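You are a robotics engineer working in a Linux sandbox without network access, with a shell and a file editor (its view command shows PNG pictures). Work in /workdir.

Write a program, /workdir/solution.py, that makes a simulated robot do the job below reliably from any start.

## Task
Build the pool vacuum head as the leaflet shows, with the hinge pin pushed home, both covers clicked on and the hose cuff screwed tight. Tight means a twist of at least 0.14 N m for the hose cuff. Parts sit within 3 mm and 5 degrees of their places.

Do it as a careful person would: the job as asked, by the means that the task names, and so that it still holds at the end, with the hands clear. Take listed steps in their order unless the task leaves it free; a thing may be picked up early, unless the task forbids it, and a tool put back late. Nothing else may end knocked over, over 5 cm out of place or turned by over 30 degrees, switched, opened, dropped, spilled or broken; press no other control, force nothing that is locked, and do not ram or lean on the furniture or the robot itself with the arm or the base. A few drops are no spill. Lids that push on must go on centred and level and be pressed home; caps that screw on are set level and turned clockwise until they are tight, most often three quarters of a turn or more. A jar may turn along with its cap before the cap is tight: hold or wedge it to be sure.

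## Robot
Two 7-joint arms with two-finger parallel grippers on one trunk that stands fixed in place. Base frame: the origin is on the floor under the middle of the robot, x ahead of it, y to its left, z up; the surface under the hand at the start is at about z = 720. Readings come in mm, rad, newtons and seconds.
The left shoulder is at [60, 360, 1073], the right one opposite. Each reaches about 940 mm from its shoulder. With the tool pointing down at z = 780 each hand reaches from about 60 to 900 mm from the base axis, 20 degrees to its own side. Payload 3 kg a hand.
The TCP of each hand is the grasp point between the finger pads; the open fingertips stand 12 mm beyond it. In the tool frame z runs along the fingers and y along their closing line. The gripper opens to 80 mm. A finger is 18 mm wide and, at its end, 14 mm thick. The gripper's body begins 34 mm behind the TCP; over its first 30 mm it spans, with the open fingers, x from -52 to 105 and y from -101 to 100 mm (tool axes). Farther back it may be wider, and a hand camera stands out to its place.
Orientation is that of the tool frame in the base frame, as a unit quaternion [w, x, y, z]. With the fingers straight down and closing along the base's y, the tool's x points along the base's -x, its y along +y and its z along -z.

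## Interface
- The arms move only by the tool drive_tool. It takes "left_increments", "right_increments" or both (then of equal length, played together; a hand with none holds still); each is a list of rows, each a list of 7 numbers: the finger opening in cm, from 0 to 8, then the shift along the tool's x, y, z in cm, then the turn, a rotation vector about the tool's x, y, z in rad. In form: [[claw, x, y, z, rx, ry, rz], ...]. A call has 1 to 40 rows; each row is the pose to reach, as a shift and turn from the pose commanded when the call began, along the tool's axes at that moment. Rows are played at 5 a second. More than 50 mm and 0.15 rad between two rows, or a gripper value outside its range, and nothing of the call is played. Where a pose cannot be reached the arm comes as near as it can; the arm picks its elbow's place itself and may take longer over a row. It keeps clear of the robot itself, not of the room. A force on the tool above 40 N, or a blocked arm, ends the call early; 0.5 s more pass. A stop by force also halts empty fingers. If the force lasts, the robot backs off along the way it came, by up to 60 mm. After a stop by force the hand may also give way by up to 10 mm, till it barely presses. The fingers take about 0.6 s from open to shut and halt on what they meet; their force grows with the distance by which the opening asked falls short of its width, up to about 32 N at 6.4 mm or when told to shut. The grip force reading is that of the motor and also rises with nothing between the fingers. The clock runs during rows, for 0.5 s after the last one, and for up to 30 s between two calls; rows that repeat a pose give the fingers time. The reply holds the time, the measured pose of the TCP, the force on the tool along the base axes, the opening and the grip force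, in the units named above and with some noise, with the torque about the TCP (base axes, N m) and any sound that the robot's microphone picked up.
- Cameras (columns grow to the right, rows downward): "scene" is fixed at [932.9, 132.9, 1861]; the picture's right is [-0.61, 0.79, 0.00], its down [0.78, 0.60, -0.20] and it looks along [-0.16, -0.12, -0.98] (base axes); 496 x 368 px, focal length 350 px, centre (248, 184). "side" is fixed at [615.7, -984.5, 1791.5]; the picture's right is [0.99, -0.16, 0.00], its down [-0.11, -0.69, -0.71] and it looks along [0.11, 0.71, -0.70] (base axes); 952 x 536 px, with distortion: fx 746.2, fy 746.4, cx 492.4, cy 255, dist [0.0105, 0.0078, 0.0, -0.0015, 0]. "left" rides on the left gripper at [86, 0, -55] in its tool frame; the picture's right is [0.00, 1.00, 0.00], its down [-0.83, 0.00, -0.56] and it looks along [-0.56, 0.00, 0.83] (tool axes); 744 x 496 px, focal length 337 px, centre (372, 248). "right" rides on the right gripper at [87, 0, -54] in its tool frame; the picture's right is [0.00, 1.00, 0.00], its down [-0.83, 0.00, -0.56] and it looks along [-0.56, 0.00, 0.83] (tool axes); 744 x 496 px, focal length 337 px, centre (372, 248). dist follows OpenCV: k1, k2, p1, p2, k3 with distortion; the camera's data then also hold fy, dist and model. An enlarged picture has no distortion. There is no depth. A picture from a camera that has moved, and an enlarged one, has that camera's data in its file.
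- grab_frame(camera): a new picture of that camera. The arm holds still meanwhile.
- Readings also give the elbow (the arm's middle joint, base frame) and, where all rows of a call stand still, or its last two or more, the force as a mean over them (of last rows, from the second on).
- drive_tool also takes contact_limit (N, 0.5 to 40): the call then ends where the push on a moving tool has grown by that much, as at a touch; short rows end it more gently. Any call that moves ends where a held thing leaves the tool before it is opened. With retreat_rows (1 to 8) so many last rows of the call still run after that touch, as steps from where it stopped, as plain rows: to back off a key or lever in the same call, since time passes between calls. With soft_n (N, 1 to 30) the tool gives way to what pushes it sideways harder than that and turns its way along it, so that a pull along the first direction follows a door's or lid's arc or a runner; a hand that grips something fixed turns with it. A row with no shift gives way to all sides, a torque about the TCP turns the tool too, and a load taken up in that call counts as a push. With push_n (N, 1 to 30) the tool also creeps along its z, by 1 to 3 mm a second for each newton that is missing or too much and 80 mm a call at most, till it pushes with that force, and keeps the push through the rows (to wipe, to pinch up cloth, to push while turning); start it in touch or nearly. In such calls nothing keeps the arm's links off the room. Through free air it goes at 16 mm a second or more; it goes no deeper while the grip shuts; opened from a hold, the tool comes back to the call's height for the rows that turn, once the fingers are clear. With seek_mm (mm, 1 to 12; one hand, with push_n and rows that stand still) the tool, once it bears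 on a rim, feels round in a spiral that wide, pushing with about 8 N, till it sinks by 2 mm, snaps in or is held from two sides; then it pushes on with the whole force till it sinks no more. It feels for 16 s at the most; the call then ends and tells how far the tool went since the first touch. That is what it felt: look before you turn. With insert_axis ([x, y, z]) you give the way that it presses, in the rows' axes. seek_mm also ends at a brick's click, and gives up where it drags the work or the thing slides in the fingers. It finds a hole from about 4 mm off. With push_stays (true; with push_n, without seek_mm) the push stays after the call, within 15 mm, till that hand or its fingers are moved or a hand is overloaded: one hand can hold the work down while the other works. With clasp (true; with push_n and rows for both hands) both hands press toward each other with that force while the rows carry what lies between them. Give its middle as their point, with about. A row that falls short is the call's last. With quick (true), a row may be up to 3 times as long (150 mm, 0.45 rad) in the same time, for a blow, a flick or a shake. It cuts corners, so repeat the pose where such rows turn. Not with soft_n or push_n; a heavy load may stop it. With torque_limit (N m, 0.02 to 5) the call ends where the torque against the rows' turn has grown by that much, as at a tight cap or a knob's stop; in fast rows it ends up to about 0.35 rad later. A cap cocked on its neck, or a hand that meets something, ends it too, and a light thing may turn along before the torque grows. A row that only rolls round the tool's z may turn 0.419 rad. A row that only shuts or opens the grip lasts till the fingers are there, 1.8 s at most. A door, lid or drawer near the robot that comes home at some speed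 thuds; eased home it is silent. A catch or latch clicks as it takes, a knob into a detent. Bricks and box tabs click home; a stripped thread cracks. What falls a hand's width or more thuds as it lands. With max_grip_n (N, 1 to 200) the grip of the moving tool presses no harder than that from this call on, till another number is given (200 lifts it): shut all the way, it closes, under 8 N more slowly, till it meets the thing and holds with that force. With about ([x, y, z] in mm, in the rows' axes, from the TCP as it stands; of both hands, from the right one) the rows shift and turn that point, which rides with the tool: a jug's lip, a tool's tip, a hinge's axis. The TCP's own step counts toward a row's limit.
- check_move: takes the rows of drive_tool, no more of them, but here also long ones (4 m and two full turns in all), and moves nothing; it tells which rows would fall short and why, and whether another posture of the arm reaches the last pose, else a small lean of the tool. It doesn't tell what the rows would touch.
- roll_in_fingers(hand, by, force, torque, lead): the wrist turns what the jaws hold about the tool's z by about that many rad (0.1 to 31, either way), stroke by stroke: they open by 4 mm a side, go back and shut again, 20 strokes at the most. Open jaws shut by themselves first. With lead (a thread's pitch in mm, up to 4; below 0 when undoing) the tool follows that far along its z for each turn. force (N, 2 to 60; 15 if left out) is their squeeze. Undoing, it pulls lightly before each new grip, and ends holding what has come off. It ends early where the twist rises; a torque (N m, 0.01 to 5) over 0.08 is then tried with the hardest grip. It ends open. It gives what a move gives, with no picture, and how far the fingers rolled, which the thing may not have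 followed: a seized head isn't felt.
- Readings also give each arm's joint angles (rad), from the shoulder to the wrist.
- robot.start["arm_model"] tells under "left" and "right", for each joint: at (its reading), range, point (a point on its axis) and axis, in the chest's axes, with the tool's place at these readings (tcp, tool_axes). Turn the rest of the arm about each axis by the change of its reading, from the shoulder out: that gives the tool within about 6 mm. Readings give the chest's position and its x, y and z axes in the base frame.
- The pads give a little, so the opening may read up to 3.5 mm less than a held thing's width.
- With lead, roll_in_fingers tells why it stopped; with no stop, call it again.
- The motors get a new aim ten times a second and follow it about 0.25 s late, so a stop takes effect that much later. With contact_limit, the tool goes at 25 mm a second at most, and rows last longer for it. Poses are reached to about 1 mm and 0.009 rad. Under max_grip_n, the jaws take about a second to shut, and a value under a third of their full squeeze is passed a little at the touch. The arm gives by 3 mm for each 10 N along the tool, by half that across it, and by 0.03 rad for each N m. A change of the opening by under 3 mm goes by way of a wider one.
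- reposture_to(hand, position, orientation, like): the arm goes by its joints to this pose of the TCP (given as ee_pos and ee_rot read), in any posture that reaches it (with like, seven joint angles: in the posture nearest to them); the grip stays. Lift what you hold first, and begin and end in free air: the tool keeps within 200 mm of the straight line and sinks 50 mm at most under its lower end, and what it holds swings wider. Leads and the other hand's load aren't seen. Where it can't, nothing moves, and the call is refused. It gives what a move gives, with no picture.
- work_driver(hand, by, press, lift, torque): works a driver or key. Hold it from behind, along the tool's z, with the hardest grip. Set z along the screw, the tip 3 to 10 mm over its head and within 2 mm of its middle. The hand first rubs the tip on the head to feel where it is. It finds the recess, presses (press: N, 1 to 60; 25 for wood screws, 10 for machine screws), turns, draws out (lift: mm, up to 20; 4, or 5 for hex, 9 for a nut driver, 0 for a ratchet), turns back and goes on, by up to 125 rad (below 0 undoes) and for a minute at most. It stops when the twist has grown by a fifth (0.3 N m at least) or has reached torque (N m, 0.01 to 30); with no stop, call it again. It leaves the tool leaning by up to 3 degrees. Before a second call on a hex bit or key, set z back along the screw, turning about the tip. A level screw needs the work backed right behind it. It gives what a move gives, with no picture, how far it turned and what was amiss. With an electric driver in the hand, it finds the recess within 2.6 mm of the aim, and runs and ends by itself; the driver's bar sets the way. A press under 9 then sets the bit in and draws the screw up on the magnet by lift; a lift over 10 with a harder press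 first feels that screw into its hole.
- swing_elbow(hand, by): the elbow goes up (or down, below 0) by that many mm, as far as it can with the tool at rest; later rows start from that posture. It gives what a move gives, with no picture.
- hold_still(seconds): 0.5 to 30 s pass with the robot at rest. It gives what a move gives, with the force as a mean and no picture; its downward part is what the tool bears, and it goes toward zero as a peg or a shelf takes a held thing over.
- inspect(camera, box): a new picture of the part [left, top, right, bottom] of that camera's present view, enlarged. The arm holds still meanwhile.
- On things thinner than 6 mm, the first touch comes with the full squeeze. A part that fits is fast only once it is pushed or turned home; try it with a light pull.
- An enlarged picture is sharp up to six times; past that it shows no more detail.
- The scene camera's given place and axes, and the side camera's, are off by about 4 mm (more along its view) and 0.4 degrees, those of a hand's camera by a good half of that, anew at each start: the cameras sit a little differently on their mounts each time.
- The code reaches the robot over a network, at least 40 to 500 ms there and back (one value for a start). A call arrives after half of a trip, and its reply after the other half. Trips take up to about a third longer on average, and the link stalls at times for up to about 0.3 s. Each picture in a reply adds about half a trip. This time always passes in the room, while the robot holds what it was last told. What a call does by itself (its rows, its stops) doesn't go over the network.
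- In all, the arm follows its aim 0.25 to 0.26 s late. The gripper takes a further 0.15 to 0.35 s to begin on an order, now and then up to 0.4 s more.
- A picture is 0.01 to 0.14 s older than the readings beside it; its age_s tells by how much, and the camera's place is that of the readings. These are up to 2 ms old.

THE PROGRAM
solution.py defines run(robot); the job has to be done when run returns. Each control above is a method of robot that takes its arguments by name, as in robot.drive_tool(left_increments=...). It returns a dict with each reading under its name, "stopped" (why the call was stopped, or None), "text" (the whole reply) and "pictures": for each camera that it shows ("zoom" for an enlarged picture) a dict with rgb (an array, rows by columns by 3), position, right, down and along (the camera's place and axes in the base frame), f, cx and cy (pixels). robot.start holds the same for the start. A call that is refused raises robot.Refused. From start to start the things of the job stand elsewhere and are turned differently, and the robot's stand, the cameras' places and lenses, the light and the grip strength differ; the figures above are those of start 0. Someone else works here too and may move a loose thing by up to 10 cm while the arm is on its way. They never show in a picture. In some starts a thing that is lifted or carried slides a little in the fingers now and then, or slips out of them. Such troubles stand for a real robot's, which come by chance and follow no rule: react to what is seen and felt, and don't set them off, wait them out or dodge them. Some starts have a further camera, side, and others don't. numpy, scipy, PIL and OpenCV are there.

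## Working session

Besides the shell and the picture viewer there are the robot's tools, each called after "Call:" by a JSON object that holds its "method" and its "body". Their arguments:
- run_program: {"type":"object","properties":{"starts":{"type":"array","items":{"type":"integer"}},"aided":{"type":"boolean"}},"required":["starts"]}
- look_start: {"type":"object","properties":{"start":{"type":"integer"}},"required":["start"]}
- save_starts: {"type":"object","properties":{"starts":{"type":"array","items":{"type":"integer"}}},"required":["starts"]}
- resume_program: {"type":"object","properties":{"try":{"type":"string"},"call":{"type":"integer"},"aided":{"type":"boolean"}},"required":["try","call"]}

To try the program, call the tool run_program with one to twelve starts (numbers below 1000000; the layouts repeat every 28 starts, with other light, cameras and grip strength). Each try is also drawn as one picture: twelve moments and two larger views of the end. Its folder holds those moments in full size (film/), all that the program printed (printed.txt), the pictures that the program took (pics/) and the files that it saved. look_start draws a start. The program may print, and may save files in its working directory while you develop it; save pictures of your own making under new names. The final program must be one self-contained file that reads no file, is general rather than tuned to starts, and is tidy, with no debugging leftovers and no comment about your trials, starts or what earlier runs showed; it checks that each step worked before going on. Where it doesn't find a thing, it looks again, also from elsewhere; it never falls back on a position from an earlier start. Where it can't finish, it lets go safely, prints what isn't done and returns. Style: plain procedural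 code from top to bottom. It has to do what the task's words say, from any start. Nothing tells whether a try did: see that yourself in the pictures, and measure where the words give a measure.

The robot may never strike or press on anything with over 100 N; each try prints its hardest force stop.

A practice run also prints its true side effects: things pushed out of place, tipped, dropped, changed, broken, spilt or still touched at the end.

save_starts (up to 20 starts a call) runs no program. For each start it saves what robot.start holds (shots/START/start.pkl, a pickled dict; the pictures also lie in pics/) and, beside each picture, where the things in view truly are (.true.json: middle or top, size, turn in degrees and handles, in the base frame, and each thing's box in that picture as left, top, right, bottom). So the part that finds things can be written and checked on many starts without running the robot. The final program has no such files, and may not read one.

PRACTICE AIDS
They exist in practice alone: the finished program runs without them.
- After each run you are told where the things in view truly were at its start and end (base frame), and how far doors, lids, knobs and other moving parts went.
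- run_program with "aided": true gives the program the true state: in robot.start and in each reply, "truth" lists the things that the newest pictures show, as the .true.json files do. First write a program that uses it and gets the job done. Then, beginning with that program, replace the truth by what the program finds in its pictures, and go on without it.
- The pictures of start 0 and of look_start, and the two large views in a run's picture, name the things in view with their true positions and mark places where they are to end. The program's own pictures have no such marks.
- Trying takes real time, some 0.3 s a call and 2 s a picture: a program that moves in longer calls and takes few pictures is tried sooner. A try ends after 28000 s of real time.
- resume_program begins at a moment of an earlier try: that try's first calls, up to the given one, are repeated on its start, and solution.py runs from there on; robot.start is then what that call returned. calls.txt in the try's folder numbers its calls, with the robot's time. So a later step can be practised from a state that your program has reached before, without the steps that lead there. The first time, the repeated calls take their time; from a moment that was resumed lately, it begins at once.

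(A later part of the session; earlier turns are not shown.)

```bash
cd /workdir; L=runs/020_start3/log.txt; n=$(grep -n "install ('cover', (0, -100" $L | cut -d: -f1); sed -n "$n,\$p" $L | cut -c1-230
```

```text
> install ('cover', (0, -100, 32.1), 'real 578 s')
  > plan_move cover
  < plan_move left cost 1.5 grip [  0.    0.  -20.5   0.   -5.    0. ]
  > plan_move cover
  < plan_move left cost 8.0 grip [  0.    0.  -20.5   0.  -25.    0. ]
  > grasp 
    c347 t660 l 10 [819.8, 290.4, 837.7] gap 27.7 F [0.9, -1.3, -0.1] Tz 0.0   
    p[118] cover table OK share 0.86 col 0.98 moved [-0.2  0.4  0.1 -0.  -0.  -0. ]  true_err [ 1.  -0.9  0.7]
    c349 t662 l 4 [823.5, 291.1, 763.2] gap 27.7 F [0.6, -0.2, 0.4] Tz -0.04   
    p[119] cover table OK share 0.77 col 0.96 moved [-0.   0.1  0.1 -0.   0.  -0. ]  true_err [ 0.9 -0.8  0.7]
    c351 t664 l 3 [824.2, 291.7, 763.7] gap 27.7 F [0.3, 0.1, -0.1] Tz 0.02   
    c352 t666 l 3 [824.9, 291.5, 740.8] gap 27.7 F [-1.0, -0.5, 0.0] Tz -0.04 {'contact_limit': 5}  
    c353 t668 l 4 [824.9, 291.5, 741.0] gap 13.6 F [-0.3, 0.0, 0.1] Tz 0.02   
  < grasp True
  > put_in 
    c354 t669 l 5 [824.5, 291.2, 757.1] gap 13.6 F [0.2, 0.4, -0.8] Tz 0.01   
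    c355 t674 l 18 [665.2, -109.4, 809.2] gap 13.6 F [0.3, -0.5, 0.9] Tz 0.01   
    > line_up 
      p[120] plate table OK share 0.59 col 0.88 moved [-0.1 -0.  -0.1  0.   0.   0.1]  true_err [ 0.8 -0.8  0.5]
      p[120] cover left OK share 0.69 col 0.90 moved [ 0.2 -0.6  0.2 -0.   0.   0.2]  true_err [ 1.7 -1.2 -0.1]
      c357 t677 l 3 [665.5, -109.3, 789.3] gap 13.6 F [-0.6, 0.6, -1.2] Tz 0.02 {'contact_limit': 4}  
      p[121] plate table OK share 0.57 col 1.00 moved [-0.1  0.3 -0.1  0.   0.   0.1]  true_err [ 0.8 -0.4  0.4]
      p[121] cover left OK share 0.75 col 0.91 moved [ 0.  -0.2 -0.1  0.2  0.  -0.1]  true_err [ 1.4 -1.1  0.1]
      c359 t679 l 3 [664.5, -109.0, 789.1] gap 13.6 F [-0.2, -0.4, -1.3] Tz -0.04 {'contact_limit': 4}  
    < line_up True
    > push_in 
      c360 t682 l 11 [664.9, -108.8, 773.0] gap 13.6 F [0.4, -0.3, -0.5] Tz 0.03 {'contact_limit': 10} STOP stopped in row 11 (left hand): the force on the tool changed by as much as was asked; the  ['heard: snap']
      p[122] plate table OK share 0.56 col 1.00 moved [ 0.2 -0.5 -0.1  0.   0.  -0.1]  true_err [ 0.9 -0.9  0.3]
      p[122] cover left OK share 0.80 col 0.91 moved [ 0.1  0.  -0.   0.3 -0.  -0.1]  true_err [ 1.1 -0.9 -0. ]
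    < push_in True
  < put_in True
  > leave 
    c362 t685 l 4 [664.9, -108.8, 773.1] gap 21.4 F [0.5, 0.0, -0.9] Tz -0.04   
    c363 t687 l 6 [665.1, -108.7, 817.7] gap 21.4 F [0.6, -0.7, -0.2] Tz 0.02   
    c364 t688 l 3 [665.2, -108.6, 822.6] gap 70.1 F [0.2, -0.7, -0.5] Tz 0.01   
    p[123] plate table OK share 0.57 col 0.93 moved [ 0.   0.5  0.   0.1 -0.   0. ]  true_err [ 0.9 -0.4  0.4]
    p[123] cover plate OK share 0.84 col 0.93 moved [-0.1 -0.1  0.  -0.1 -0.  -0.1] place [   0.2 -100.    32. ] true_err [ 1.  -0.5 -0. ]
  < leave None
< install None
> install ('cover', (0, 100, 32.1), 'real 606 s')
  > plan_move cover
  < plan_move left cost 7.5 grip [  0.    0.  -20.5   0.  -25.    0. ]
  > grasp 
    c366 t694 l 19 [880.7, 441.5, 833.8] gap 28.2 F [0.1, 0.3, 0.3] Tz 0.01   
    p[124] cover table OK share 0.88 col 0.98 moved [-2.8  0.3  0.1 -0.  -0.1  0.1]  true_err [ 1.2 -1.2  0.6]
    c368 t696 l 4 [893.4, 446.9, 763.9] gap 28.2 F [0.1, 0.6, -0.2] Tz 0.02   
    p[125] cover table OK share 0.75 col 0.93 moved [ 0.  -0.1  0.2  0.   0.1 -0. ]  true_err [ 1.2 -1.2  0.9]
    c370 t698 l 3 [893.3, 446.9, 763.7] gap 28.2 F [-0.2, 0.9, 0.4] Tz 0.01   
    c371 t700 l 3 [892.7, 446.7, 740.4] gap 28.2 F [-0.7, 0.7, -0.9] Tz 0.01 {'contact_limit': 5}  
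    c372 t702 l 4 [892.8, 446.8, 740.8] gap 13.6 F [0.7, 0.5, 0.0] Tz 0.01   
  < grasp True
  > put_in 
    c373 t704 l 5 [893.1, 446.7, 756.8] gap 13.6 F [0.1, -0.5, -0.6] Tz -0.02   
    c374 t708 l 18 [663.7, 91.6, 808.9] gap 13.6 F [0.2, -0.6, -0.4] Tz 0.0   
    > line_up 
      p[126] plate table OK share 0.73 col 0.82 moved [-0.3 -0.3 -0.   0.  -0.  -0.1]  true_err [ 0.6 -0.7  0.3]
      p[126] cover left OK share 0.53 col 0.75 moved [ 0.1 -0.5  0.3 -0.1  0.3  0.1]  true_err [ 1.5 -1.  -0.2]
      c376 t711 l 3 [663.2, 91.2, 788.1] gap 13.6 F [-1.1, 0.7, -1.2] Tz 0.01 {'contact_limit': 4}  
      p[127] plate table OK share 0.82 col 1.00 moved [ 0.1 -0.1 -0.   0.  -0.   0.1]  true_err [ 0.7 -0.8  0.3]
      p[127] cover left OK share 0.58 col 0.71 moved [ 0.2 -0.2  0.1  0.  -0.1 -0.2]  true_err [ 1.1 -0.6  0.1]
      c378 t713 l 3 [663.3, 91.2, 787.9] gap 13.6 F [-0.5, -0.1, -0.6] Tz 0.01 {'contact_limit': 4}  
    < line_up True
    > push_in 
      c379 t716 l 11 [663.2, 90.8, 772.9] gap 13.6 F [1.7, -0.2, -0.2] Tz 0.09 {'contact_limit': 10} STOP stopped in row 10 (left hand): the force on the tool changed by as much as was asked; the  ['heard: snap']
      p[128] plate table OK share 0.59 col 0.98 moved [-0.3  0.1  0.1  0.  -0.  -0.1]  true_err [ 0.4 -0.7  0.4]
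      p[128] cover left OK share 0.57 col 0.71 moved [ 0.1 -0.   0.  -0.   0.   0. ]  true_err [ 0.9 -0.6  0.1]
    < push_in True
  < put_in True
  > leave 
    c381 t718 l 4 [663.2, 90.8, 772.9] gap 21.5 F [0.4, 0.9, 0.1] Tz 0.0   
    c382 t720 l 6 [663.8, 91.3, 818.0] gap 21.5 F [-1.2, 0.5, 0.3] Tz -0.01   
    c383 t722 l 3 [663.3, 91.7, 822.4] gap 70.2 F [0.0, -0.5, -0.5] Tz 0.02   
    p[129] plate table OK share 0.66 col 0.96 moved [ 0.2  0.   0.  -0.   0.   0.2]  true_err [ 0.6 -0.7  0.4]
    p[129] cover plate OK share 0.84 col 0.96 moved [ 0.1 -0.1  0.1  0.  -0.1 -0.2] place [  0.1 100.   32.4] true_err [ 0.8 -0.6  0.2]
  < leave None
< install None
> install ('cuff', (-52, 0, 37.2), 'real 634 s')
  > plan_move cuff
  < plan_move right cost 0.0 grip [  0.   0. -43.   0.   0.   0.]
  > grasp 
    c385 t727 l 15 [449.1, 420.1, 1000.5] gap 70.2 F [0.6, 0.1, 0.7] Tz -0.01   
    c386 t730 r 11 [720.1, -334.4, 872.4] gap 51.8 F [-0.4, -0.4, -0.4] Tz 0.02   
    p[130] cuff table OK share 0.90 col 1.00 moved [-0.2  0.7  0.  -0.  -0.   0. ]  true_err [-0.1  0.8  0.1]
    c388 t732 r 4 [718.2, -333.1, 797.3] gap 51.8 F [-0.9, 0.1, 0.4] Tz 0.0   
    p[131] cuff table OK share 0.89 col 1.00 moved [0.1 0.2 0.  0.  0.  0. ]  true_err [-0.   1.   0.1]
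    c390 t734 r 3 [718.7, -332.8, 797.5] gap 51.8 F [0.5, -0.2, -0.3] Tz 0.01   
    c391 t737 r 3 [719.5, -333.4, 762.8] gap 51.8 F [0.0, 0.0, 0.2] Tz -0.03 {'contact_limit': 5}  
    c392 t739 r 4 [719.5, -333.4, 762.9] gap 37.0 F [-0.6, -0.3, 0.1] Tz 0.0   
  < grasp True
  > put_in 
    c393 t740 r 5 [720.0, -333.9, 779.2] gap 37.0 F [0.1, 1.0, -0.8] Tz -0.02   
    c394 t744 r 15 [611.7, -8.9, 830.6] gap 37.0 F [-0.4, 0.2, -0.7] Tz -0.02   
    > line_up 
      p[132] plate table OK share 0.73 col 0.83 moved [-1.2  0.9 -0.2  0.   0.  -0.1]  true_err [-0.5  0.2  0.2]
      p[132] cuff right OK share 0.68 col 1.00 moved [-0.3  0.3  0.7 -0.2  0.2  0. ]  true_err [-0.5  1.   0.1]
      c396 t747 r 3 [610.1, -8.1, 808.3] gap 37.0 F [-0.1, -0.1, -0.3] Tz 0.02 {'contact_limit': 4}  
      p[133] plate table OK share 0.74 col 0.86 moved [-0.   0.2 -0.   0.  -0.  -0.1]  true_err [-0.6  0.4  0.2]
      p[133] cuff right OK share 0.73 col 1.00 moved [-0.5  0.2  0.4  0.1 -0.   0. ]  true_err [-0.3  0.8  0.9]
      c398 t750 r 3 [611.0, -8.7, 808.4] gap 37.0 F [0.0, -0.1, 0.1] Tz -0.02 {'contact_limit': 4}  
    < line_up True
    > push_in 
      c399 t751 r 7 [610.5, -9.1, 800.8] gap 36.8 F [0.4, -0.3, 0.2] Tz 0.06 {'contact_limit': 4} STOP stopped in row 5 (right hand): the force on the tool changed by as much as was asked; the  
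      p[134] plate table OK share 0.77 col 0.84 moved [-0.3 -0.6 -0.1  0.  -0.   0.2]  true_err [0.2 0.8 0.2]
      p[134] cuff right OK share 0.76 col 1.00 moved [-0.6  0.1  0.4  0.1  0.1 -0. ]  true_err [0.1 0.8 0.2]
    < push_in True
  < put_in True
  > leave 
    c401 t754 r 4 [611.5, -9.6, 800.6] gap 45.0 F [-0.3, 0.1, 0.9] Tz -0.01   
    c402 t756 r 6 [610.9, -9.2, 846.4] gap 45.0 F [-0.4, -0.2, -0.3] Tz -0.02   
    c403 t758 r 3 [610.8, -9.4, 851.1] gap 69.9 F [0.0, -0.1, 0.1] Tz -0.01   
    p[135] plate table OK share 0.69 col 0.77 moved [-0.1  0.2 -0.   0.   0.  -0. ]  true_err [0.  1.  0.1]
    p[135] cuff plate OK share 0.85 col 1.00 moved [-0.7 -0.   0.5  0.  -0.1  0. ] place [-52.2  -0.2  38.1] true_err [-0.1  0.7  0.2]
  < leave None
< install None
> screw_tight 
  c405 t762 r 16 [449.7, -419.1, 1000.0] gap 69.9 F [0.5, -0.5, 0.3] Tz 0.02   
  c406 t766 l 16 [610.3, -7.9, 837.5] gap 50.1 F [-0.5, 0.1, -0.5] Tz -0.03   
  p[136] plate table OK share 0.59 col 0.85 moved [ 1.8 -1.2 -0.1 -0.   0.   0. ]  true_err [ 1.8 -0.2  0. ]
  c408 t770 l 3 [612.2, -8.7, 803.5] gap 50.1 F [0.4, -0.2, -0.3] Tz 0.0 {'contact_limit': 5}  
  c409 t772 l 4 [612.1, -8.6, 803.6] gap 36.7 F [-1.0, -0.4, 1.1] Tz 0.03   
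  c410 t774 l 5 [612.1, -8.7, 803.6] gap 36.7 F [-0.6, 1.8, 5.1] Tz 0.03 {'push_n': 4}  
  c411 t779 l 23 [611.9, -8.8, 801.7] gap 36.7 F [-0.4, 2.1, 1.8] Tz -0.03 {'push_n': 4, 'torque_limit': 0.25}  
  c412 t780 l 3 [611.9, -8.9, 801.7] gap 36.7 F [-0.7, 3.3, 2.9] Tz 0.02   
  c413 t782 l 4 [611.8, -8.6, 800.8] gap 50.9 F [-0.7, 0.4, 0.0] Tz -0.01   
  c414 t788 l 24 [612.9, -9.9, 801.0] gap 50.9 F [0.2, 0.3, -0.1] Tz -0.02   
  c415 t791 l 11 [611.8, -10.4, 801.6] gap 50.9 F [0.6, -0.6, -0.2] Tz -0.01   
  p[137] plate table OK share 0.57 col 0.89 moved [ 3.7  0.2 -0.1  0.  -0.  -0.2]  true_err [ 1.5 -1.  -0. ]
  c417 t793 l 3 [615.5, -10.5, 801.7] gap 50.9 F [-0.5, 0.2, -0.2] Tz 0.01 {'contact_limit': 5}  
  c418 t795 l 4 [615.4, -10.4, 801.7] gap 37.6 F [-0.2, 0.2, 0.0] Tz 0.0   
  c419 t797 l 5 [615.6, -10.5, 801.7] gap 37.6 F [-6.7, 4.7, 18.0] Tz 0.04 {'push_n': 18}  
  c420 t802 l 23 [615.5, -10.7, 799.5] gap 37.6 F [-6.0, 3.2, 19.2] Tz -0.02 {'push_n': 18, 'torque_limit': 0.25}  
  c421 t803 l 3 [615.6, -10.7, 799.5] gap 37.6 F [-2.4, 1.6, 7.5] Tz 0.01   
  c422 t806 l 4 [615.6, -10.7, 799.5] gap 49.6 F [-1.3, -0.6, -0.1] Tz 0.0   
  c423 t811 l 24 [615.5, -9.4, 796.6] gap 49.6 F [-0.2, 0.3, -0.3] Tz -0.02   
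  c424 t814 l 11 [615.9, -9.8, 798.4] gap 49.6 F [-0.4, -0.8, -0.5] Tz 0.0   
  p[138] plate table OK share 0.57 col 0.90 moved [ 1.7 -1.4 -0.   0.   0.   0.2]  true_err [ 1.3 -0.5 -0. ]
  c426 t816 l 3 [617.0, -11.7, 798.8] gap 49.6 F [0.3, -0.6, 0.2] Tz 0.02 {'contact_limit': 5}  
  c427 t818 l 4 [616.9, -11.5, 798.8] gap 37.5 F [0.6, 1.2, 0.4] Tz 0.0   
  c428 t820 l 5 [617.4, -11.9, 798.8] gap 37.5 F [-7.0, 4.5, 17.2] Tz -0.01 {'push_n': 18}  
  c429 t826 l 23 [617.5, -12.6, 796.6] gap 37.5 F [-4.0, 2.4, 16.0] Tz -0.03 {'push_n': 18, 'torque_limit': 0.25}  
  c430 t827 l 3 [617.6, -12.6, 796.6] gap 37.5 F [-2.0, -0.1, 7.8] Tz -0.02   
  c431 t830 l 4 [617.5, -12.6, 796.6] gap 50.2 F [-0.4, -0.3, 0.4] Tz 0.02   
  c432 t835 l 24 [616.4, -11.1, 791.6] gap 50.2 F [0.1, 0.9, 0.1] Tz -0.01   
  c433 t838 l 11 [617.3, -11.1, 794.2] gap 50.2 F [-0.1, -0.5, -1.2] Tz 0.0   
  p[139] plate table OK share 0.55 col 0.85 moved [ 2.3 -1.7 -0.1 -0.  -0.   0.3]  true_err [ 1.5 -1.1 -0.1]
  c435 t840 l 3 [619.5, -13.3, 795.5] gap 50.2 F [0.5, -0.4, 0.1] Tz -0.03 {'contact_limit': 5}  
  c436 t842 l 4 [619.7, -13.1, 795.6] gap 36.6 F [0.6, 0.0, -0.6] Tz 0.01   
  c437 t844 l 5 [619.8, -13.2, 795.5] gap 36.6 F [-6.6, 5.1, 18.7] Tz 0.05 {'push_n': 18}  
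  c438 t849 l 23 [619.6, -14.1, 793.3] gap 36.6 F [2.2, 0.0, 0.7] Tz -0.08 {'push_n': 18, 'torque_limit': 0.25} STOP stopped in row 22 (left hand): the torque grew by the amount asked; the commanded pose is  
  c439 t852 l 12 [620.8, -14.0, 791.5] gap 37.6 F [-3.7, 5.1, 18.1] Tz 0.41 {'push_n': 18}  
  c440 t854 l 3 [620.8, -14.0, 791.5] gap 37.6 F [0.1, 2.1, 6.3] Tz 0.42   
  c441 t856 l 4 [620.8, -14.0, 791.5] gap 50.5 F [0.1, 0.5, 0.9] Tz 0.0   
  c442 t858 l 4 [620.8, -14.0, 791.6] gap 50.5 F [0.3, 0.3, -0.2] Tz -0.01   
  c443 t860 l 6 [619.5, -14.4, 832.6] gap 50.5 F [-0.2, 0.4, 0.1] Tz 0.0   
< screw_tight None
c444 t865 l 24 [470.0, 373.4, 979.7] gap 50.5 F [0.0, 0.1, 0.4] Tz 0.02   
c445 t867 l 5 [451.2, 420.7, 999.3] gap 50.5 F [0.1, -1.7, 0.1] Tz 0.01   
```

View /workdir/runs/020_start3/film.png

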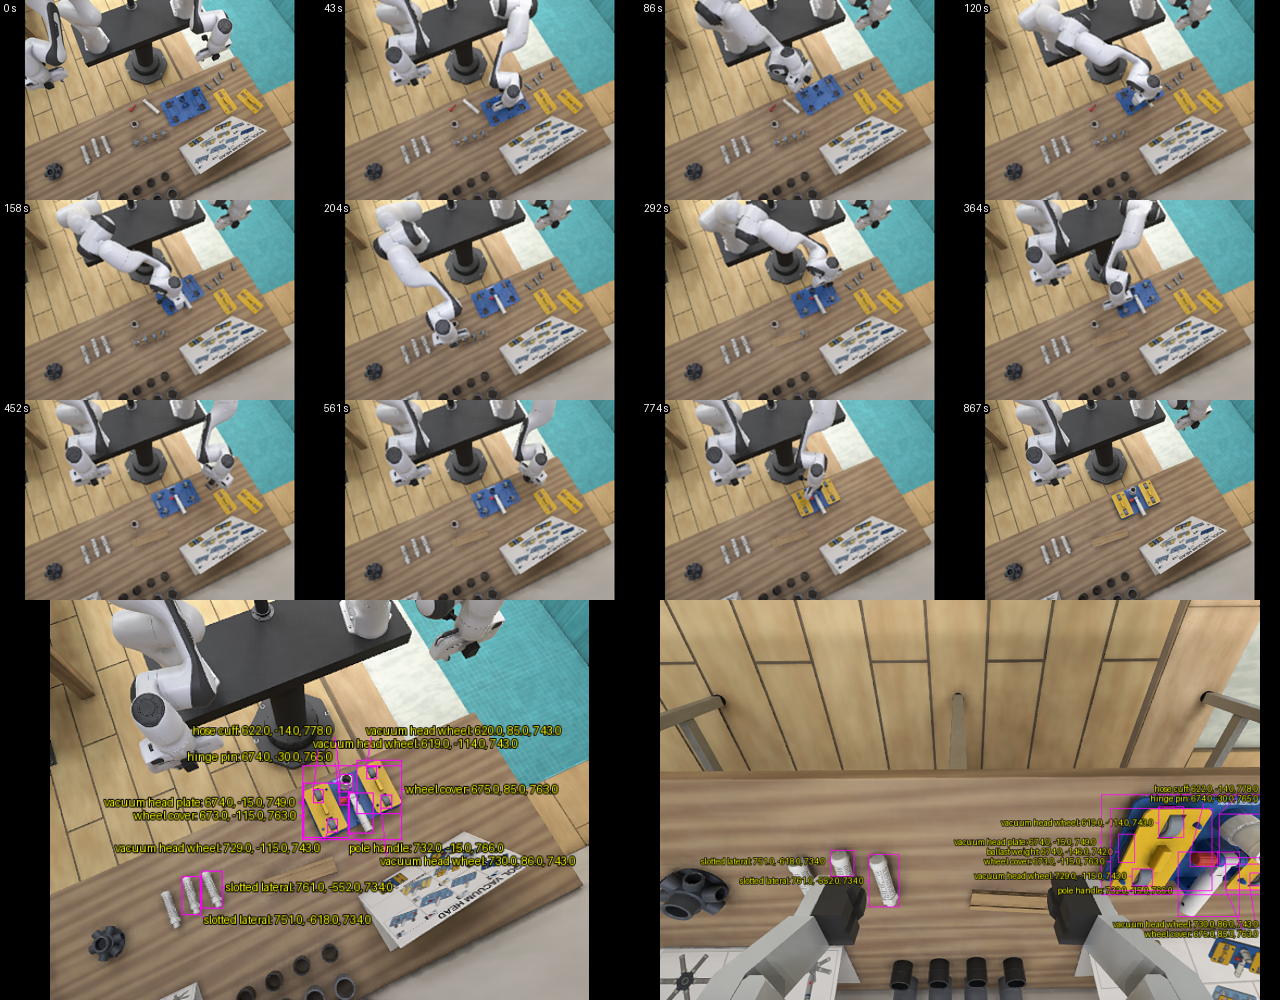

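```bash
cd /workdir && L=runs/020_start0/log.txt; grep -n "install (\|survey\|put_back\|inspect\|FAIL\|False\|STOP\|heard" $L | grep -v "^.*< " | cut -c1-170; n=$(grep -n "install ('cover', (0, 100" $L | cut -d: -f1); sed -n "$n,\$p" $L | cut -c1-200 | head -60
```

```text
1:> survey 
54:> install ('handle', (0, 0, 46.2), 'real 80 s')
91:> install ('pin', (0, -19, 46.2), 'real 106 s')
148:> install ('wheel', (55, 100, 22.6), 'real 169 s')
189:    > inspect 
198:> install ('wheel', (55, -100, 22.6), 'real 205 s')
240:> install ('wheel', (-55, 100, 22.6), 'real 232 s')
279:> install ('wheel', (-55, -100, 22.6), 'real 259 s')
316:> install ('weight', (0, -131, 22), 'real 286 s')
363:> install ('weight', (0, -69, 22), 'real 313 s')
397:      c212 t395 l 5 [660.2, -72.3, 757.8] gap 55.5 F [-0.5, -0.5, -1.8] Tz 0.0 {'contact_limit': 4} STOP stopped in row 4 (left hand): the force on the tool changed b
417:      c223 t406 l 5 [661.3, -73.5, 758.5] gap 55.5 F [0.5, -0.8, -1.5] Tz 0.01 {'contact_limit': 4} STOP stopped in row 3 (left hand): the force on the tool changed b
437:      c234 t418 l 5 [661.0, -72.8, 758.2] gap 55.5 F [-1.6, 0.0, -0.7] Tz 0.03 {'contact_limit': 4} STOP stopped in row 4 (left hand): the force on the tool changed b
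443:  > put_back 
446:    c239 t427 l 3 [642.3, 259.7, 739.0] gap 55.5 F [0.3, -1.5, -0.8] Tz 0.01 {'contact_limit': 4} STOP stopped in row 3 (left hand): the force on the tool changed by 
450:  > survey 
502:      c264 t475 l 5 [661.1, -71.9, 762.2] gap 55.3 F [0.0, 0.4, -1.1] Tz -0.03 {'contact_limit': 4} STOP stopped in row 4 (left hand): the force on the tool changed b
515:> install ('weight', (0, 69, 22), 'real 426 s')
552:    > inspect 
560:> install ('weight', (0, 131, 22), 'real 459 s')
590:      c310 t545 l 5 [660.9, 126.5, 758.7] gap 19.7 F [-0.3, 0.1, 0.5] Tz 0.02 {'contact_limit': 4} STOP stopped in row 4 (left hand): the force on the tool changed by
604:      c318 t552 l 3 [660.8, 126.3, 760.9] gap 19.7 F [-0.7, 0.6, -1.3] Tz 0.01 {'contact_limit': 4} STOP stopped in row 3 (left hand): the force on the tool changed b
607:  > put_back 
610:    c321 t559 l 3 [616.7, 328.2, 741.1] gap 19.7 F [0.6, 0.1, -0.1] Tz 0.03 {'contact_limit': 4} STOP stopped in row 2 (left hand): the force on the tool changed by a
614:  > survey 
656:      c342 t599 l 5 [661.3, 125.6, 759.6] gap 19.8 F [0.9, -0.2, -0.1] Tz 0.02 {'contact_limit': 4} STOP stopped in row 3 (left hand): the force on the tool changed b
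667:      c347 t604 l 5 [661.2, 125.8, 759.4] gap 19.8 F [0.6, 0.4, -0.4] Tz 0.0 {'contact_limit': 4} STOP stopped in row 3 (left hand): the force on the tool changed by 
681:      c355 t612 l 3 [661.8, 126.2, 760.5] gap 19.8 F [0.4, 0.0, -0.8] Tz -0.01 {'contact_limit': 4} STOP stopped in row 3 (left hand): the force on the tool changed b
684:  > put_back 
687:    c358 t619 l 3 [620.6, 328.7, 741.1] gap 19.8 F [0.0, -1.0, -0.6] Tz 0.0 {'contact_limit': 4} STOP stopped in row 2 (left hand): the force on the tool changed by a
691:  > survey 
723:    c374 t654 l 11 [657.9, 128.2, 782.7] gap 0.1 F [0.5, -1.3, 0.4] Tz -0.05  STOP stopped in row 11 (left hand): the held thing left the tool; the commanded pose is 
725:  > put_back 
729:  > survey 
787:> install ('cover', (0, -100, 32.1), 'real 630 s')
813:      c416 t727 l 11 [661.0, -103.9, 778.7] gap 13.1 F [0.2, 0.1, 0.0] Tz 0.02 {'contact_limit': 10} STOP stopped in row 9 (left hand): the force on the tool changed 
826:> install ('cover', (0, 100, 32.1), 'real 655 s')
840:    c430 t750 l 16 [691.4, 140.2, 818.0] gap 0.0 F [0.4, -4.0, 1.0] Tz 0.09  STOP stopped in row 13 (left hand): the held thing left the tool; the commanded pose is n
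842:  > put_back 
846:  > survey 
> install ('cover', (0, 100, 32.1), 'real 655 s')
  > plan_move cover
  < plan_move left cost 4.1 grip [  0.    0.  -20.5   0.  -20.    0. ]
  > grasp 
    c422 t738 l 18 [870.7, 403.9, 837.0] gap 28.3 F [1.2, -0.5, 0.2] Tz 0.02   
    p[141] cover table OK share 0.88 col 0.98 moved [-0.8  0.6 -0.1 -0.  -0.  -0.1]  true_err [ 0.7 -0.9  1. ]
    c424 t740 l 4 [883.5, 403.6, 764.1] gap 28.3 F [-0.2, 0.4, 0.3] Tz -0.01   
    p[142] cover table OK share 0.73 col 0.96 moved [ 0.1 -0.  -0.3 -0.1 -0.2  0.1]  true_err [ 0.8 -0.9  0.8]
    c426 t741 l 3 [884.5, 403.9, 763.1] gap 28.3 F [-0.2, -0.7, -0.2] Tz 0.0   
    c427 t743 l 3 [883.4, 403.8, 741.1] gap 28.3 F [0.2, 0.6, -0.1] Tz -0.01 {'contact_limit': 5}  
    c428 t745 l 4 [883.3, 403.8, 741.2] gap 13.3 F [0.0, -0.3, -0.4] Tz 0.02   
  < grasp True
  > put_in 
    c429 t747 l 5 [883.1, 403.9, 757.0] gap 13.3 F [-0.3, 0.3, -1.3] Tz 0.03   
    c430 t750 l 16 [691.4, 140.2, 818.0] gap 0.0 F [0.4, -4.0, 1.0] Tz 0.09  STOP stopped in row 13 (left hand): the held thing left the tool; the commanded pose is now the 
  < put_in False
  > put_back 
    c431 t752 l 4 [693.3, 145.0, 816.8] gap 28.3 F [-0.6, 0.7, -0.1] Tz 0.02   
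    c432 t754 l 6 [692.6, 145.2, 860.8] gap 28.3 F [0.4, -0.5, 0.0] Tz 0.0   
  < put_back None
  > survey 
    c433 t756 l 8 [640.2, 260.8, 1010.4] gap 28.3 F [-0.1, 0.6, 0.1] Tz -0.02   
    c435 t759 r 10 [640.6, -258.3, 1010.1] gap 70.1 F [0.2, 0.5, 0.0] Tz 0.06   
    c437 t765 l 6 [699.2, 379.9, 1009.5] gap 28.3 F [0.1, -1.0, 0.0] Tz 0.0   
    c439 t768 r 10 [448.9, -421.6, 999.2] gap 70.1 F [0.2, -0.8, -0.4] Tz -0.02   
    c440 t770 l 11 [600.2, 88.3, 1009.7] gap 28.3 F [-0.4, -1.0, 0.5] Tz 0.03   
    c442 t774 l 13 [449.3, 421.5, 1001.3] gap 28.3 F [0.2, -0.1, -0.1] Tz 0.0   
    c443 t777 r 10 [700.9, -360.1, 1012.2] gap 70.1 F [0.1, -0.2, 0.5] Tz -0.03   
    c445 t780 r 11 [600.3, -89.4, 1009.4] gap 70.1 F [-0.1, 0.1, -0.2] Tz 0.02   
    c447 t787 r 13 [448.8, -421.0, 1002.0] gap 70.1 F [0.0, 0.5, -0.3] Tz -0.01   
    c448 t790 l 12 [659.5, 199.5, 1012.5] gap 28.3 F [-0.1, 1.2, 0.1] Tz 0.03   
    c450 t796 l 24 [699.4, 250.2, 1011.0] gap 28.3 F [1.4, -0.6, -0.3] Tz 0.04   
    c452 t800 l 14 [450.2, 419.6, 1002.2] gap 28.3 F [-0.1, -0.1, 0.8] Tz -0.01   
    c453 t803 r 13 [660.1, -200.8, 1010.1] gap 70.1 F [0.3, -0.2, 0.6] Tz 0.01   
    c455 t809 r 24 [700.5, -249.5, 1011.1] gap 70.1 F [-0.1, 0.5, 0.7] Tz 0.03   
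c457 t814 r 14 [450.7, -420.4, 1001.4] gap 70.1 F [-0.2, 0.3, -0.3] Tz 0.02   
```

```bash
cd /workdir && L=runs/020_start3/log.txt; grep -n "install (\|survey\|put_back\|inspect\|FAIL\|False\|STOP\|heard" $L | grep -v "^.*< " | cut -c1-170 | head -60
```

```text
1:> survey 
52:> install ('handle', (0, 0, 46.2), 'real 87 s')
76:      c51 t128 r 13 [706.9, 35.5, 769.6] gap 25.7 F [0.4, 0.2, 0.0] Tz -0.02 {'contact_limit': 4} STOP stopped in row 12 (right hand): the force on the tool changed by
89:> install ('pin', (0, -19, 46.2), 'real 113 s')
146:> install ('wheel', (55, 100, 22.6), 'real 174 s')
189:> install ('wheel', (55, -100, 22.6), 'real 202 s')
230:> install ('wheel', (-55, 100, 22.6), 'real 229 s')
269:> install ('wheel', (-55, -100, 22.6), 'real 254 s')
306:> install ('weight', (0, -131, 22), 'real 280 s')
350:> install ('weight', (0, -69, 22), 'real 306 s')
381:      c200 t400 l 5 [663.4, -79.4, 758.4] gap 55.6 F [0.2, -0.6, -0.4] Tz -0.01 {'contact_limit': 4} STOP stopped in row 4 (left hand): the force on the tool changed 
392:      c205 t406 l 5 [664.6, -80.1, 759.2] gap 55.6 F [0.0, -0.6, -0.3] Tz -0.03 {'contact_limit': 4} STOP stopped in row 4 (left hand): the force on the tool changed 
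406:      c212 t414 l 5 [664.0, -79.7, 759.7] gap 55.6 F [-1.5, -0.5, -0.4] Tz 0.01 {'contact_limit': 4} STOP stopped in row 3 (left hand): the force on the tool changed 
412:  > put_back 
415:    c217 t424 l 3 [684.1, 238.0, 739.5] gap 55.6 F [0.0, -0.4, -0.7] Tz 0.02 {'contact_limit': 4} STOP stopped in row 3 (left hand): the force on the tool changed by 
419:  > survey 
448:    p[76] weight table FAIL share 0.03 col 1.00 moved [19.2 -2.   0.   0.  -0.  -1.7]  true_err [ 33.  -61.6  -0.1]
450:  > survey 
499:      c249 t500 l 5 [663.3, -79.1, 758.4] gap 55.8 F [0.9, 0.6, -1.6] Tz -0.01 {'contact_limit': 4} STOP stopped in row 4 (left hand): the force on the tool changed b
519:      c260 t512 l 5 [663.6, -78.6, 759.0] gap 55.8 F [-0.8, -1.0, -0.8] Tz 0.01 {'contact_limit': 4} STOP stopped in row 3 (left hand): the force on the tool changed 
536:      c269 t522 l 5 [663.2, -78.6, 759.0] gap 55.8 F [-0.2, 0.5, -0.7] Tz 0.01 {'contact_limit': 4} STOP stopped in row 3 (left hand): the force on the tool changed b
542:  > put_back 
545:    c274 t532 l 3 [635.9, 254.8, 739.4] gap 55.8 F [0.6, -1.4, 0.1] Tz 0.0 {'contact_limit': 4} STOP stopped in row 3 (left hand): the force on the tool changed by as
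549:  > survey 
611:> install ('weight', (0, 69, 22), 'real 513 s')
653:> install ('weight', (0, 131, 22), 'real 545 s')
683:      c341 t650 l 5 [666.4, 122.1, 754.6] gap 19.7 F [0.1, 0.8, -0.2] Tz 0.0 {'contact_limit': 4} STOP stopped in row 4 (left hand): the force on the tool changed by 
696:> install ('cover', (0, -100, 32.1), 'real 578 s')
722:      c360 t682 l 11 [664.9, -108.8, 773.0] gap 13.6 F [0.4, -0.3, -0.5] Tz 0.03 {'contact_limit': 10} STOP stopped in row 11 (left hand): the force on the tool chang
735:> install ('cover', (0, 100, 32.1), 'real 606 s')
759:      c379 t716 l 11 [663.2, 90.8, 772.9] gap 13.6 F [1.7, -0.2, -0.2] Tz 0.09 {'contact_limit': 10} STOP stopped in row 10 (left hand): the force on the tool changed
772:> install ('cuff', (-52, 0, 37.2), 'real 634 s')
797:      c399 t751 r 7 [610.5, -9.1, 800.8] gap 36.8 F [0.4, -0.3, 0.2] Tz 0.06 {'contact_limit': 4} STOP stopped in row 5 (right hand): the force on the tool changed by
844:  c438 t849 l 23 [619.6, -14.1, 793.3] gap 36.6 F [2.2, 0.0, 0.7] Tz -0.08 {'push_n': 18, 'torque_limit': 0.25} STOP stopped in row 22 (left hand): the torque grew by
```

```bash
cd /workdir && sed -n '383,442p;575,606p;715,786p' runs/020_start0/log.txt | cut -c1-175 | grep -v "line_up\|push_in\|plan_move"
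```

```text
      p[67] plate table OK share 0.69 col 0.86 moved [ 0.1  0.4 -0.1 -0.   0.   0. ]  true_err [ 0.4 -0.5  0.2]
      p[67] weight left OK share 0.90 col 0.97 moved [ 0.   1.  -1.4 -3.   0.2 -0.3]  true_err [ 2.3 -3.3 -0.7]
      c205 t388 l 3 [659.6, -72.9, 761.9] gap 55.5 F [0.7, -0.1, -1.6] Tz -0.01 {'contact_limit': 4}  
      p[68] plate table OK share 0.54 col 0.86 moved [-0.1 -0.1  0.  -0.1 -0.   0.1]  true_err [ 0.3 -0.6  0.2]
      p[68] weight left OK share 0.83 col 0.97 moved [ 0.   0.4 -0.3  3.9 -0.1 -0. ]  true_err [ 1.5 -1.9  0.3]
      c207 t390 l 3 [660.5, -72.7, 761.9] gap 55.5 F [0.3, 0.4, -1.4] Tz 0.04 {'contact_limit': 4}  
      p[69] plate table OK share 0.60 col 0.87 moved [ 0.  -0.3 -0.  -0.1  0.  -0.1]  true_err [ 0.3 -0.8  0.2]
      p[69] weight left OK share 0.82 col 0.95 moved [-0.   1.4 -1.1  3.1 -0.  -0.2]  true_err [ 2.4 -3.3 -0.6]
      c209 t392 l 3 [660.2, -73.4, 762.1] gap 55.5 F [-0.2, 0.3, -1.2] Tz 0.0 {'contact_limit': 4}  
      p[70] plate table OK share 0.57 col 0.84 moved [ 0.   0.3 -0.1 -0.   0.   0.1]  true_err [ 0.3 -0.6  0.1]
      p[70] weight left OK share 0.92 col 0.96 moved [ 0.  -0.2  0.4 -6.6 -0.2 -0.1]  true_err [ 2.4 -1.4  0.8]
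      c211 t394 l 3 [660.4, -72.1, 761.6] gap 55.5 F [-2.0, -0.2, -1.6] Tz 0.0 {'contact_limit': 4}  
      c212 t395 l 5 [660.2, -72.3, 757.8] gap 55.5 F [-0.5, -0.5, -1.8] Tz 0.0 {'contact_limit': 4} STOP stopped in row 4 (left hand): the force on the tool changed by as much
      p[71] plate table OK share 0.61 col 0.82 moved [ 0.1 -0.5 -0.  -0.  -0.   0. ]  true_err [ 0.5 -1.1  0. ]
      p[71] weight left OK share 0.90 col 0.95 moved [ 0.  -0.1 -0.1  3.4 -0.1  0.1]  true_err [ 2.1 -2.  -0. ]
    c214 t397 l 3 [660.4, -72.3, 761.8] gap 55.5 F [0.0, 1.0, -1.4] Tz -0.03   
      p[72] plate table OK share 0.59 col 0.84 moved [-0.   0.4 -0.2 -0.  -0.  -0. ]  true_err [ 0.4 -0.7 -0.1]
      p[72] weight left OK share 0.71 col 0.93 moved [ 0.1 -1.   1.5  5.1  0.1 -0.2]  true_err [ 2.  -0.6  1.6]
      c216 t399 l 4 [660.5, -74.8, 761.3] gap 55.5 F [0.5, -0.5, -1.6] Tz -0.02 {'contact_limit': 4}  
      p[73] plate table OK share 0.57 col 0.83 moved [ 0.  -0.2 -0.  -0.  -0.   0. ]  true_err [ 0.5 -0.9 -0.1]
      p[73] weight left OK share 0.78 col 0.96 moved [ 0.   0.8 -1.5 -4.6 -0.2  0.1]  true_err [ 2.2 -2.6 -1.1]
      c218 t401 l 3 [661.3, -73.6, 761.9] gap 55.5 F [0.2, -0.3, -0.6] Tz 0.0 {'contact_limit': 4}  
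      p[74] plate table OK share 0.59 col 0.86 moved [ 0.1  0.3  0.1 -0.  -0.  -0. ]  true_err [ 0.5 -0.6  0. ]
      p[74] weight left OK share 0.94 col 0.95 moved [ 0.  -0.5  0.7 -3.7 -0.1 -0.2]  true_err [ 2.  -0.9  1.2]
      c220 t403 l 3 [660.4, -72.0, 761.9] gap 55.5 F [0.1, 0.9, -1.7] Tz 0.0 {'contact_limit': 4}  
      p[75] plate table OK share 0.59 col 0.83 moved [-0.1 -0.1 -0.2  0.   0.  -0. ]  true_err [ 0.4 -0.7 -0.2]
      p[75] weight left OK share 0.71 col 0.95 moved [ 0.2 -1.6  1.5  5.9  0.1 -0. ]  true_err [1.7 0.  2. ]
      c222 t405 l 3 [661.4, -73.3, 760.7] gap 55.5 F [-1.2, 0.2, -1.5] Tz 0.03 {'contact_limit': 4}  
      c223 t406 l 5 [661.3, -73.5, 758.5] gap 55.5 F [0.5, -0.8, -1.5] Tz 0.01 {'contact_limit': 4} STOP stopped in row 3 (left hand): the force on the tool changed by as much
      p[76] plate table OK share 0.63 col 0.83 moved [ 0.1 -0.3 -0.  -0.  -0.   0. ]  true_err [ 0.6 -1.  -0.2]
      p[76] weight left OK share 0.86 col 0.91 moved [ 0.   0.1 -0.6 -6.1 -0.1 -0.1]  true_err [ 1.7 -2.3  0.1]
    c225 t408 l 3 [660.3, -73.8, 761.0] gap 55.5 F [-0.2, 0.1, -1.6] Tz 0.03   
      p[77] plate table OK share 0.58 col 0.86 moved [-0.2 -0.   0.1 -0.  -0.   0. ]  true_err [ 0.4 -1.  -0.2]
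      p[77] weight left OK share 0.94 col 0.95 moved [ 0.  -0.2  0.2 -0.  -0.1 -0.1]  true_err [ 1.7 -1.2  0.7]
      c227 t410 l 3 [660.9, -72.0, 761.7] gap 55.5 F [0.7, 0.1, -0.9] Tz 0.01 {'contact_limit': 4}  
      p[78] plate table OK share 0.62 col 0.85 moved [ 0.1  0.2 -0.2  0.   0.  -0. ]  true_err [ 0.5 -0.8 -0.3]
      p[78] weight left OK share 0.86 col 0.96 moved [ 0.   0.8 -0.7  3.8 -0.  -0. ]  true_err [ 1.3 -2.7 -0.6]
      c229 t412 l 3 [660.9, -73.5, 761.4] gap 55.5 F [0.2, 0.0, -1.0] Tz -0.03 {'contact_limit': 4}  
      p[79] plate table OK share 0.65 col 0.84 moved [-0.1 -0.6  0.2 -0.  -0.1  0. ]  true_err [ 0.3 -1.4 -0.1]
      p[79] weight left OK share 0.84 col 0.96 moved [-0.   1.2 -1.   2.9 -0.1 -0.1]  true_err [ 1.2 -3.2 -0.8]
      c231 t414 l 3 [660.8, -75.1, 762.1] gap 55.5 F [-0.5, 0.2, -1.0] Tz 0.05 {'contact_limit': 4}  
      p[80] plate table OK share 0.63 col 0.87 moved [ 0.1  0.7 -0.1  0.   0.  -0. ]  true_err [ 0.4 -0.7 -0.2]
      p[80] weight left OK share 0.90 col 0.96 moved [ 0.1 -0.1  0.3 -6.3 -0.2 -0.2]  true_err [ 1.  -1.3 -0.1]
      c233 t416 l 3 [660.7, -73.1, 761.6] gap 55.5 F [-0.1, -0.8, -1.1] Tz 0.01 {'contact_limit': 4}  
      c234 t418 l 5 [661.0, -72.8, 758.2] gap 55.5 F [-1.6, 0.0, -0.7] Tz 0.03 {'contact_limit': 4} STOP stopped in row 4 (left hand): the force on the tool changed by as much
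      p[81] plate table OK share 0.61 col 0.83 moved [ 0.4 -0.2 -0.   0.  -0.   0. ]  true_err [ 0.7 -0.9 -0.2]
      p[81] weight left OK share 0.82 col 0.95 moved [ 0.   0.1 -0.3  3.4 -0.1  0. ]  true_err [ 1.6 -1.4 -0.3]
    c236 t420 l 3 [661.5, -72.6, 762.3] gap 55.5 F [-0.3, 0.0, -1.5] Tz -0.01   
  < put_in False
      p[102] plate table OK share 0.76 col 1.00 moved [-0.4  0.   0.2  0.  -0.  -0.1]  true_err [ 0.4 -1.2  0.6]
      p[102] weight left OK share 0.75 col 1.00 moved [ 0.1 -0.2  0.5  0.1  1.6  1.8]  true_err [-0.2 -0.1  1.3]
      c303 t537 l 3 [659.4, 125.9, 761.9] gap 19.7 F [-0.1, -0.2, -1.6] Tz -0.02 {'contact_limit': 4}  
      p[103] plate table OK share 0.79 col 1.00 moved [-0.2  0.1  0.  -0.  -0.  -0. ]  true_err [ 0.2 -1.   0.6]
      p[103] weight left OK share 0.84 col 0.94 moved [-0.5 -0.2  1.7  0.2 -5.7 -0.1]  true_err [-0.7 -0.5  2.7]
      c305 t539 l 3 [661.0, 127.1, 760.7] gap 19.7 F [0.7, 0.9, 0.0] Tz 0.07 {'contact_limit': 4}  
      p[104] plate table OK share 0.80 col 1.00 moved [ 0.4  0.   0.1 -0.  -0.   0.1]  true_err [ 0.6 -1.   0.7]
      p[104] weight left OK share 0.82 col 0.97 moved [-0.2  0.  -1.1  0.   5.6  0.1]  true_err [ 0.1 -0.6  1.8]
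      c307 t541 l 3 [659.7, 126.3, 761.7] gap 19.7 F [-0.7, -0.6, -0.9] Tz -0.01 {'contact_limit': 4}  
      p[105] plate table OK share 0.77 col 1.00 moved [-0.2  0.3  0.3  0.  -0.  -0.1]  true_err [ 0.5 -0.7  1. ]
      p[105] weight left OK share 0.84 col 0.98 moved [-0.5  0.   0.3 -0.1  0.1  0.1]  true_err [-0.3  0.1  1.2]
      c309 t543 l 3 [660.4, 126.8, 761.6] gap 19.7 F [1.1, 0.1, -1.1] Tz 0.0 {'contact_limit': 4}  
      c310 t545 l 5 [660.9, 126.5, 758.7] gap 19.7 F [-0.3, 0.1, 0.5] Tz 0.02 {'contact_limit': 4} STOP stopped in row 4 (left hand): the force on the tool changed by as much 
      p[106] plate table OK share 0.77 col 1.00 moved [ 0.1 -0.2 -0.1 -0.  -0.   0. ]  true_err [ 0.6 -0.9  0.9]
      p[106] weight left OK share 0.85 col 0.90 moved [-0.7 -0.1  2.4  0.2 -6.9 -0.3]  true_err [-0.4  0.   3.6]
    c312 t546 l 3 [660.1, 126.9, 761.4] gap 19.7 F [-0.4, 0.1, -1.2] Tz 0.01   
      p[107] plate table OK share 0.80 col 1.00 moved [-0.4 -0.2 -0.1 -0.   0.  -0.1]  true_err [ 0.2 -1.1  0.8]
      p[107] weight left OK share 0.82 col 0.95 moved [ 0.  -0.  -0.7 -0.1  2.5  0.1]  true_err [-0.3 -0.7  2.6]
      c314 t548 l 3 [660.1, 126.4, 760.8] gap 19.7 F [0.5, 0.1, -0.3] Tz 0.02 {'contact_limit': 4}  
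      p[108] plate table OK share 0.80 col 0.99 moved [ 0.4 -0.1 -0.  -0.   0.   0.1]  true_err [ 0.5 -1.2  0.8]
      p[108] weight left OK share 0.80 col 0.98 moved [-0.3  0.  -1.2  0.1  4.4  0. ]  true_err [-0.9 -0.4  1.6]
      c316 t550 l 3 [659.5, 126.8, 761.7] gap 19.7 F [-0.2, -0.6, -0.6] Tz 0.0 {'contact_limit': 4}  
      p[109] plate table OK share 0.78 col 1.00 moved [-0.1  0.1  0.2  0.  -0.  -0.1]  true_err [ 0.5 -1.1  1. ]
      p[109] weight left OK share 0.84 col 0.94 moved [-0.2 -0.   1.4  0.  -5.7 -0.1]  true_err [-0.2 -0.9  2.8]
      c318 t552 l 3 [660.8, 126.3, 760.9] gap 19.7 F [-0.7, 0.6, -1.3] Tz 0.01 {'contact_limit': 4} STOP stopped in row 3 (left hand): the force on the tool changed by as much
  < put_in False
    c368 t643 l 4 [619.7, 327.1, 759.3] gap 34.5 F [1.3, 0.5, 0.0] Tz 0.01   
    p[125] weight table OK share 0.79 col 1.00 moved [-0.2  0.2 -0.   0.   0.   0.3]  true_err [ 1.  -1.1  0.4]
    c370 t645 l 3 [620.2, 327.0, 758.4] gap 34.5 F [0.5, 0.2, 0.7] Tz 0.0   
    c371 t647 l 3 [619.5, 326.0, 739.2] gap 34.5 F [-0.4, -0.6, 0.8] Tz 0.0 {'contact_limit': 5}  
    c372 t649 l 4 [619.6, 325.9, 739.3] gap 19.8 F [1.0, -0.4, 0.2] Tz 0.01   
  < grasp True
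  > put_in 
    c373 t650 l 5 [620.3, 326.2, 754.5] gap 19.8 F [0.5, 0.1, -2.7] Tz -0.01   
    c374 t654 l 11 [657.9, 128.2, 782.7] gap 0.1 F [0.5, -1.3, 0.4] Tz -0.05  STOP stopped in row 11 (left hand): the held thing left the tool; the commanded pose is now the 
  < put_in False
  > put_back 
    c375 t655 l 4 [657.8, 128.3, 782.6] gap 34.3 F [0.0, -0.9, -0.1] Tz 0.0   
    c376 t657 l 6 [657.1, 128.3, 827.6] gap 34.3 F [-0.5, 0.1, -0.6] Tz 0.03   
  < put_back None
  > survey 
    c377 t660 l 9 [640.6, 259.1, 1010.0] gap 34.3 F [-0.3, 0.1, 0.4] Tz 0.02   
    c379 t663 r 10 [640.5, -259.6, 1010.6] gap 70.1 F [-0.3, -0.4, 0.1] Tz -0.03   
  < survey 
      wheel plate [ 55.3 100.2  23.7  -0.5  -7.9   0. ]
      wheel plate [-55.1  99.4  23.5   0.8  -0.2   1. ]
      handle plate [ 0.8  1.1 46.7  1.4  0.2 -0.2]
      wheel plate [ -57.4 -100.3   22.6    0.7   -0.1    1.1]
      pin plate [  0.3 -19.6  46.2  -0.3  -0.1   0.4]
      wheel plate [ 55.2 -99.2  23.2  -0.1   0.1   0.5]
      weight plate [  -2.  -130.8   23.4   -0.2    0.3   -0.5]
      weight plate [ 0.1 69.6 21.9  3.   0.2 -1.3]
      weight plate [   0.2  -68.7   22.1   -2.5    3.2 -179.7]
      plate table [659.7  -3.5 720.7  -0.    0.1   0. ]
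      cuff table [ 698.8 -285.4  720.6    0.    -0.     0. ]
      weight table [650.4 181.8 728.4   0.    0.    5.4]
      cover table [815.9 288.1 720.6  -0.    0.   -0. ]
      cover table [884.4 403.4 720.6  -0.   -0.   -2.6]
  > grasp 
    c381 t673 r 10 [450.6, -419.0, 1000.3] gap 70.1 F [0.1, 0.2, 0.6] Tz 0.01   
    c382 t677 l 15 [651.6, 181.1, 833.8] gap 70.1 F [1.4, 0.5, 0.1] Tz 0.01   
    p[128] weight table OK share 0.68 col 1.00 moved [-0.4  0.2 -0.  -0.  -0.  -0.8]  true_err [ 1.  -2.   0.4]
    c384 t679 l 4 [651.6, 184.4, 759.9] gap 70.1 F [0.7, 0.0, -0.9] Tz -0.02   
    p[129] weight table OK share 0.64 col 1.00 moved [-0.2  0.4 -0.  -0.  -0.   0.8]  true_err [ 0.7 -1.6  0.4]
    c386 t680 l 3 [648.8, 181.4, 757.7] gap 70.1 F [-0.3, -0.1, -0.5] Tz 0.03   
    c387 t682 l 3 [649.8, 182.9, 738.7] gap 70.1 F [0.4, -0.2, 1.3] Tz 0.0 {'contact_limit': 5}  
    c388 t684 l 4 [649.7, 182.8, 738.6] gap 55.7 F [-0.1, 0.9, -0.1] Tz -0.01   
  < grasp True
  > put_in 
    c389 t686 l 5 [648.0, 181.4, 754.2] gap 55.7 F [-0.3, 0.0, -2.1] Tz -0.04   
    c390 t688 l 7 [659.6, 127.9, 781.9] gap 55.7 F [-0.2, -0.6, -2.6] Tz 0.02   
      p[130] plate table OK share 0.74 col 0.94 moved [ 0.9 -1.6 -0.2 -0.1 -0.  -0.2]  true_err [ 0.7 -1.1  0.5]
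      p[130] weight left OK share 0.92 col 0.99 moved [ 0.1  0.9 -1.6 -3.1  0.3 -0.3]  true_err [ 1.5 -3.3 -0.6]
      c392 t690 l 3 [661.0, 125.9, 762.4] gap 55.7 F [0.4, -0.2, -1.7] Tz 0.01 {'contact_limit': 4}  
      p[131] plate table OK share 0.59 col 0.94 moved [-0.1 -0.1  0.1 -0.  -0.  -0. ]  true_err [ 0.7 -1.2  0.5]
      p[131] weight left OK share 0.92 col 1.00 moved [ 0.   1.  -0.7  3.9 -0.3  0.1]  true_err [ 1.8 -3.4 -0.8]
      c394 t692 l 3 [660.5, 125.5, 762.2] gap 55.7 F [-0.5, -0.3, -1.2] Tz 0.03 {'contact_limit': 4}  
      p[132] plate table OK share 0.60 col 0.96 moved [ 0.2 -0.2  0.  -0.   0.   0. ]  true_err [ 0.9 -1.4  0.6]
      p[132] weight left OK share 0.87 col 1.00 moved [ 0.   0.6 -0.5  0.   0.  -0.1]  true_err [ 1.5 -3.  -0.7]
      c396 t694 l 3 [661.4, 126.2, 762.1] gap 55.7 F [-0.4, -0.3, -0.7] Tz 0.02 {'contact_limit': 4}  
      c397 t696 l 5 [660.9, 126.1, 755.1] gap 55.7 F [0.0, -0.9, -1.6] Tz -0.02 {'contact_limit': 4}  
      p[133] plate table OK share 0.64 col 0.96 moved [ 0.   0.1 -0.  -0.  -0.   0. ]  true_err [ 0.9 -1.3  0.6]
      p[133] weight left OK share 0.95 col 1.00 moved [ 0.  -0.1  0.1 -3.9  0.  -0.1]  true_err [ 1.7 -1.6  0.6]
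  < put_in True
  > leave 
    c399 t698 l 4 [661.0, 126.0, 755.1] gap 62.6 F [0.1, 0.6, 0.2] Tz -0.02   
    c400 t700 l 6 [660.4, 124.5, 799.6] gap 62.6 F [-1.1, 0.4, 0.3] Tz 0.05   
    c401 t702 l 3 [660.2, 124.6, 805.0] gap 69.6 F [0.7, 0.7, 0.3] Tz 0.01   
    p[134] plate table OK share 0.74 col 0.98 moved [ 0.1  0.1 -0.1 -0.  -0.  -0. ]  true_err [ 0.9 -1.2  0.4]
    p[134] weight plate OK share 0.92 col 1.00 moved [ 1.3  0.1 -1.   2.  -0.4  0. ] place [  0.4 130.7  20.9] true_err [ 0.6 -1.5 -1.1]
  < leave None
< install None
```

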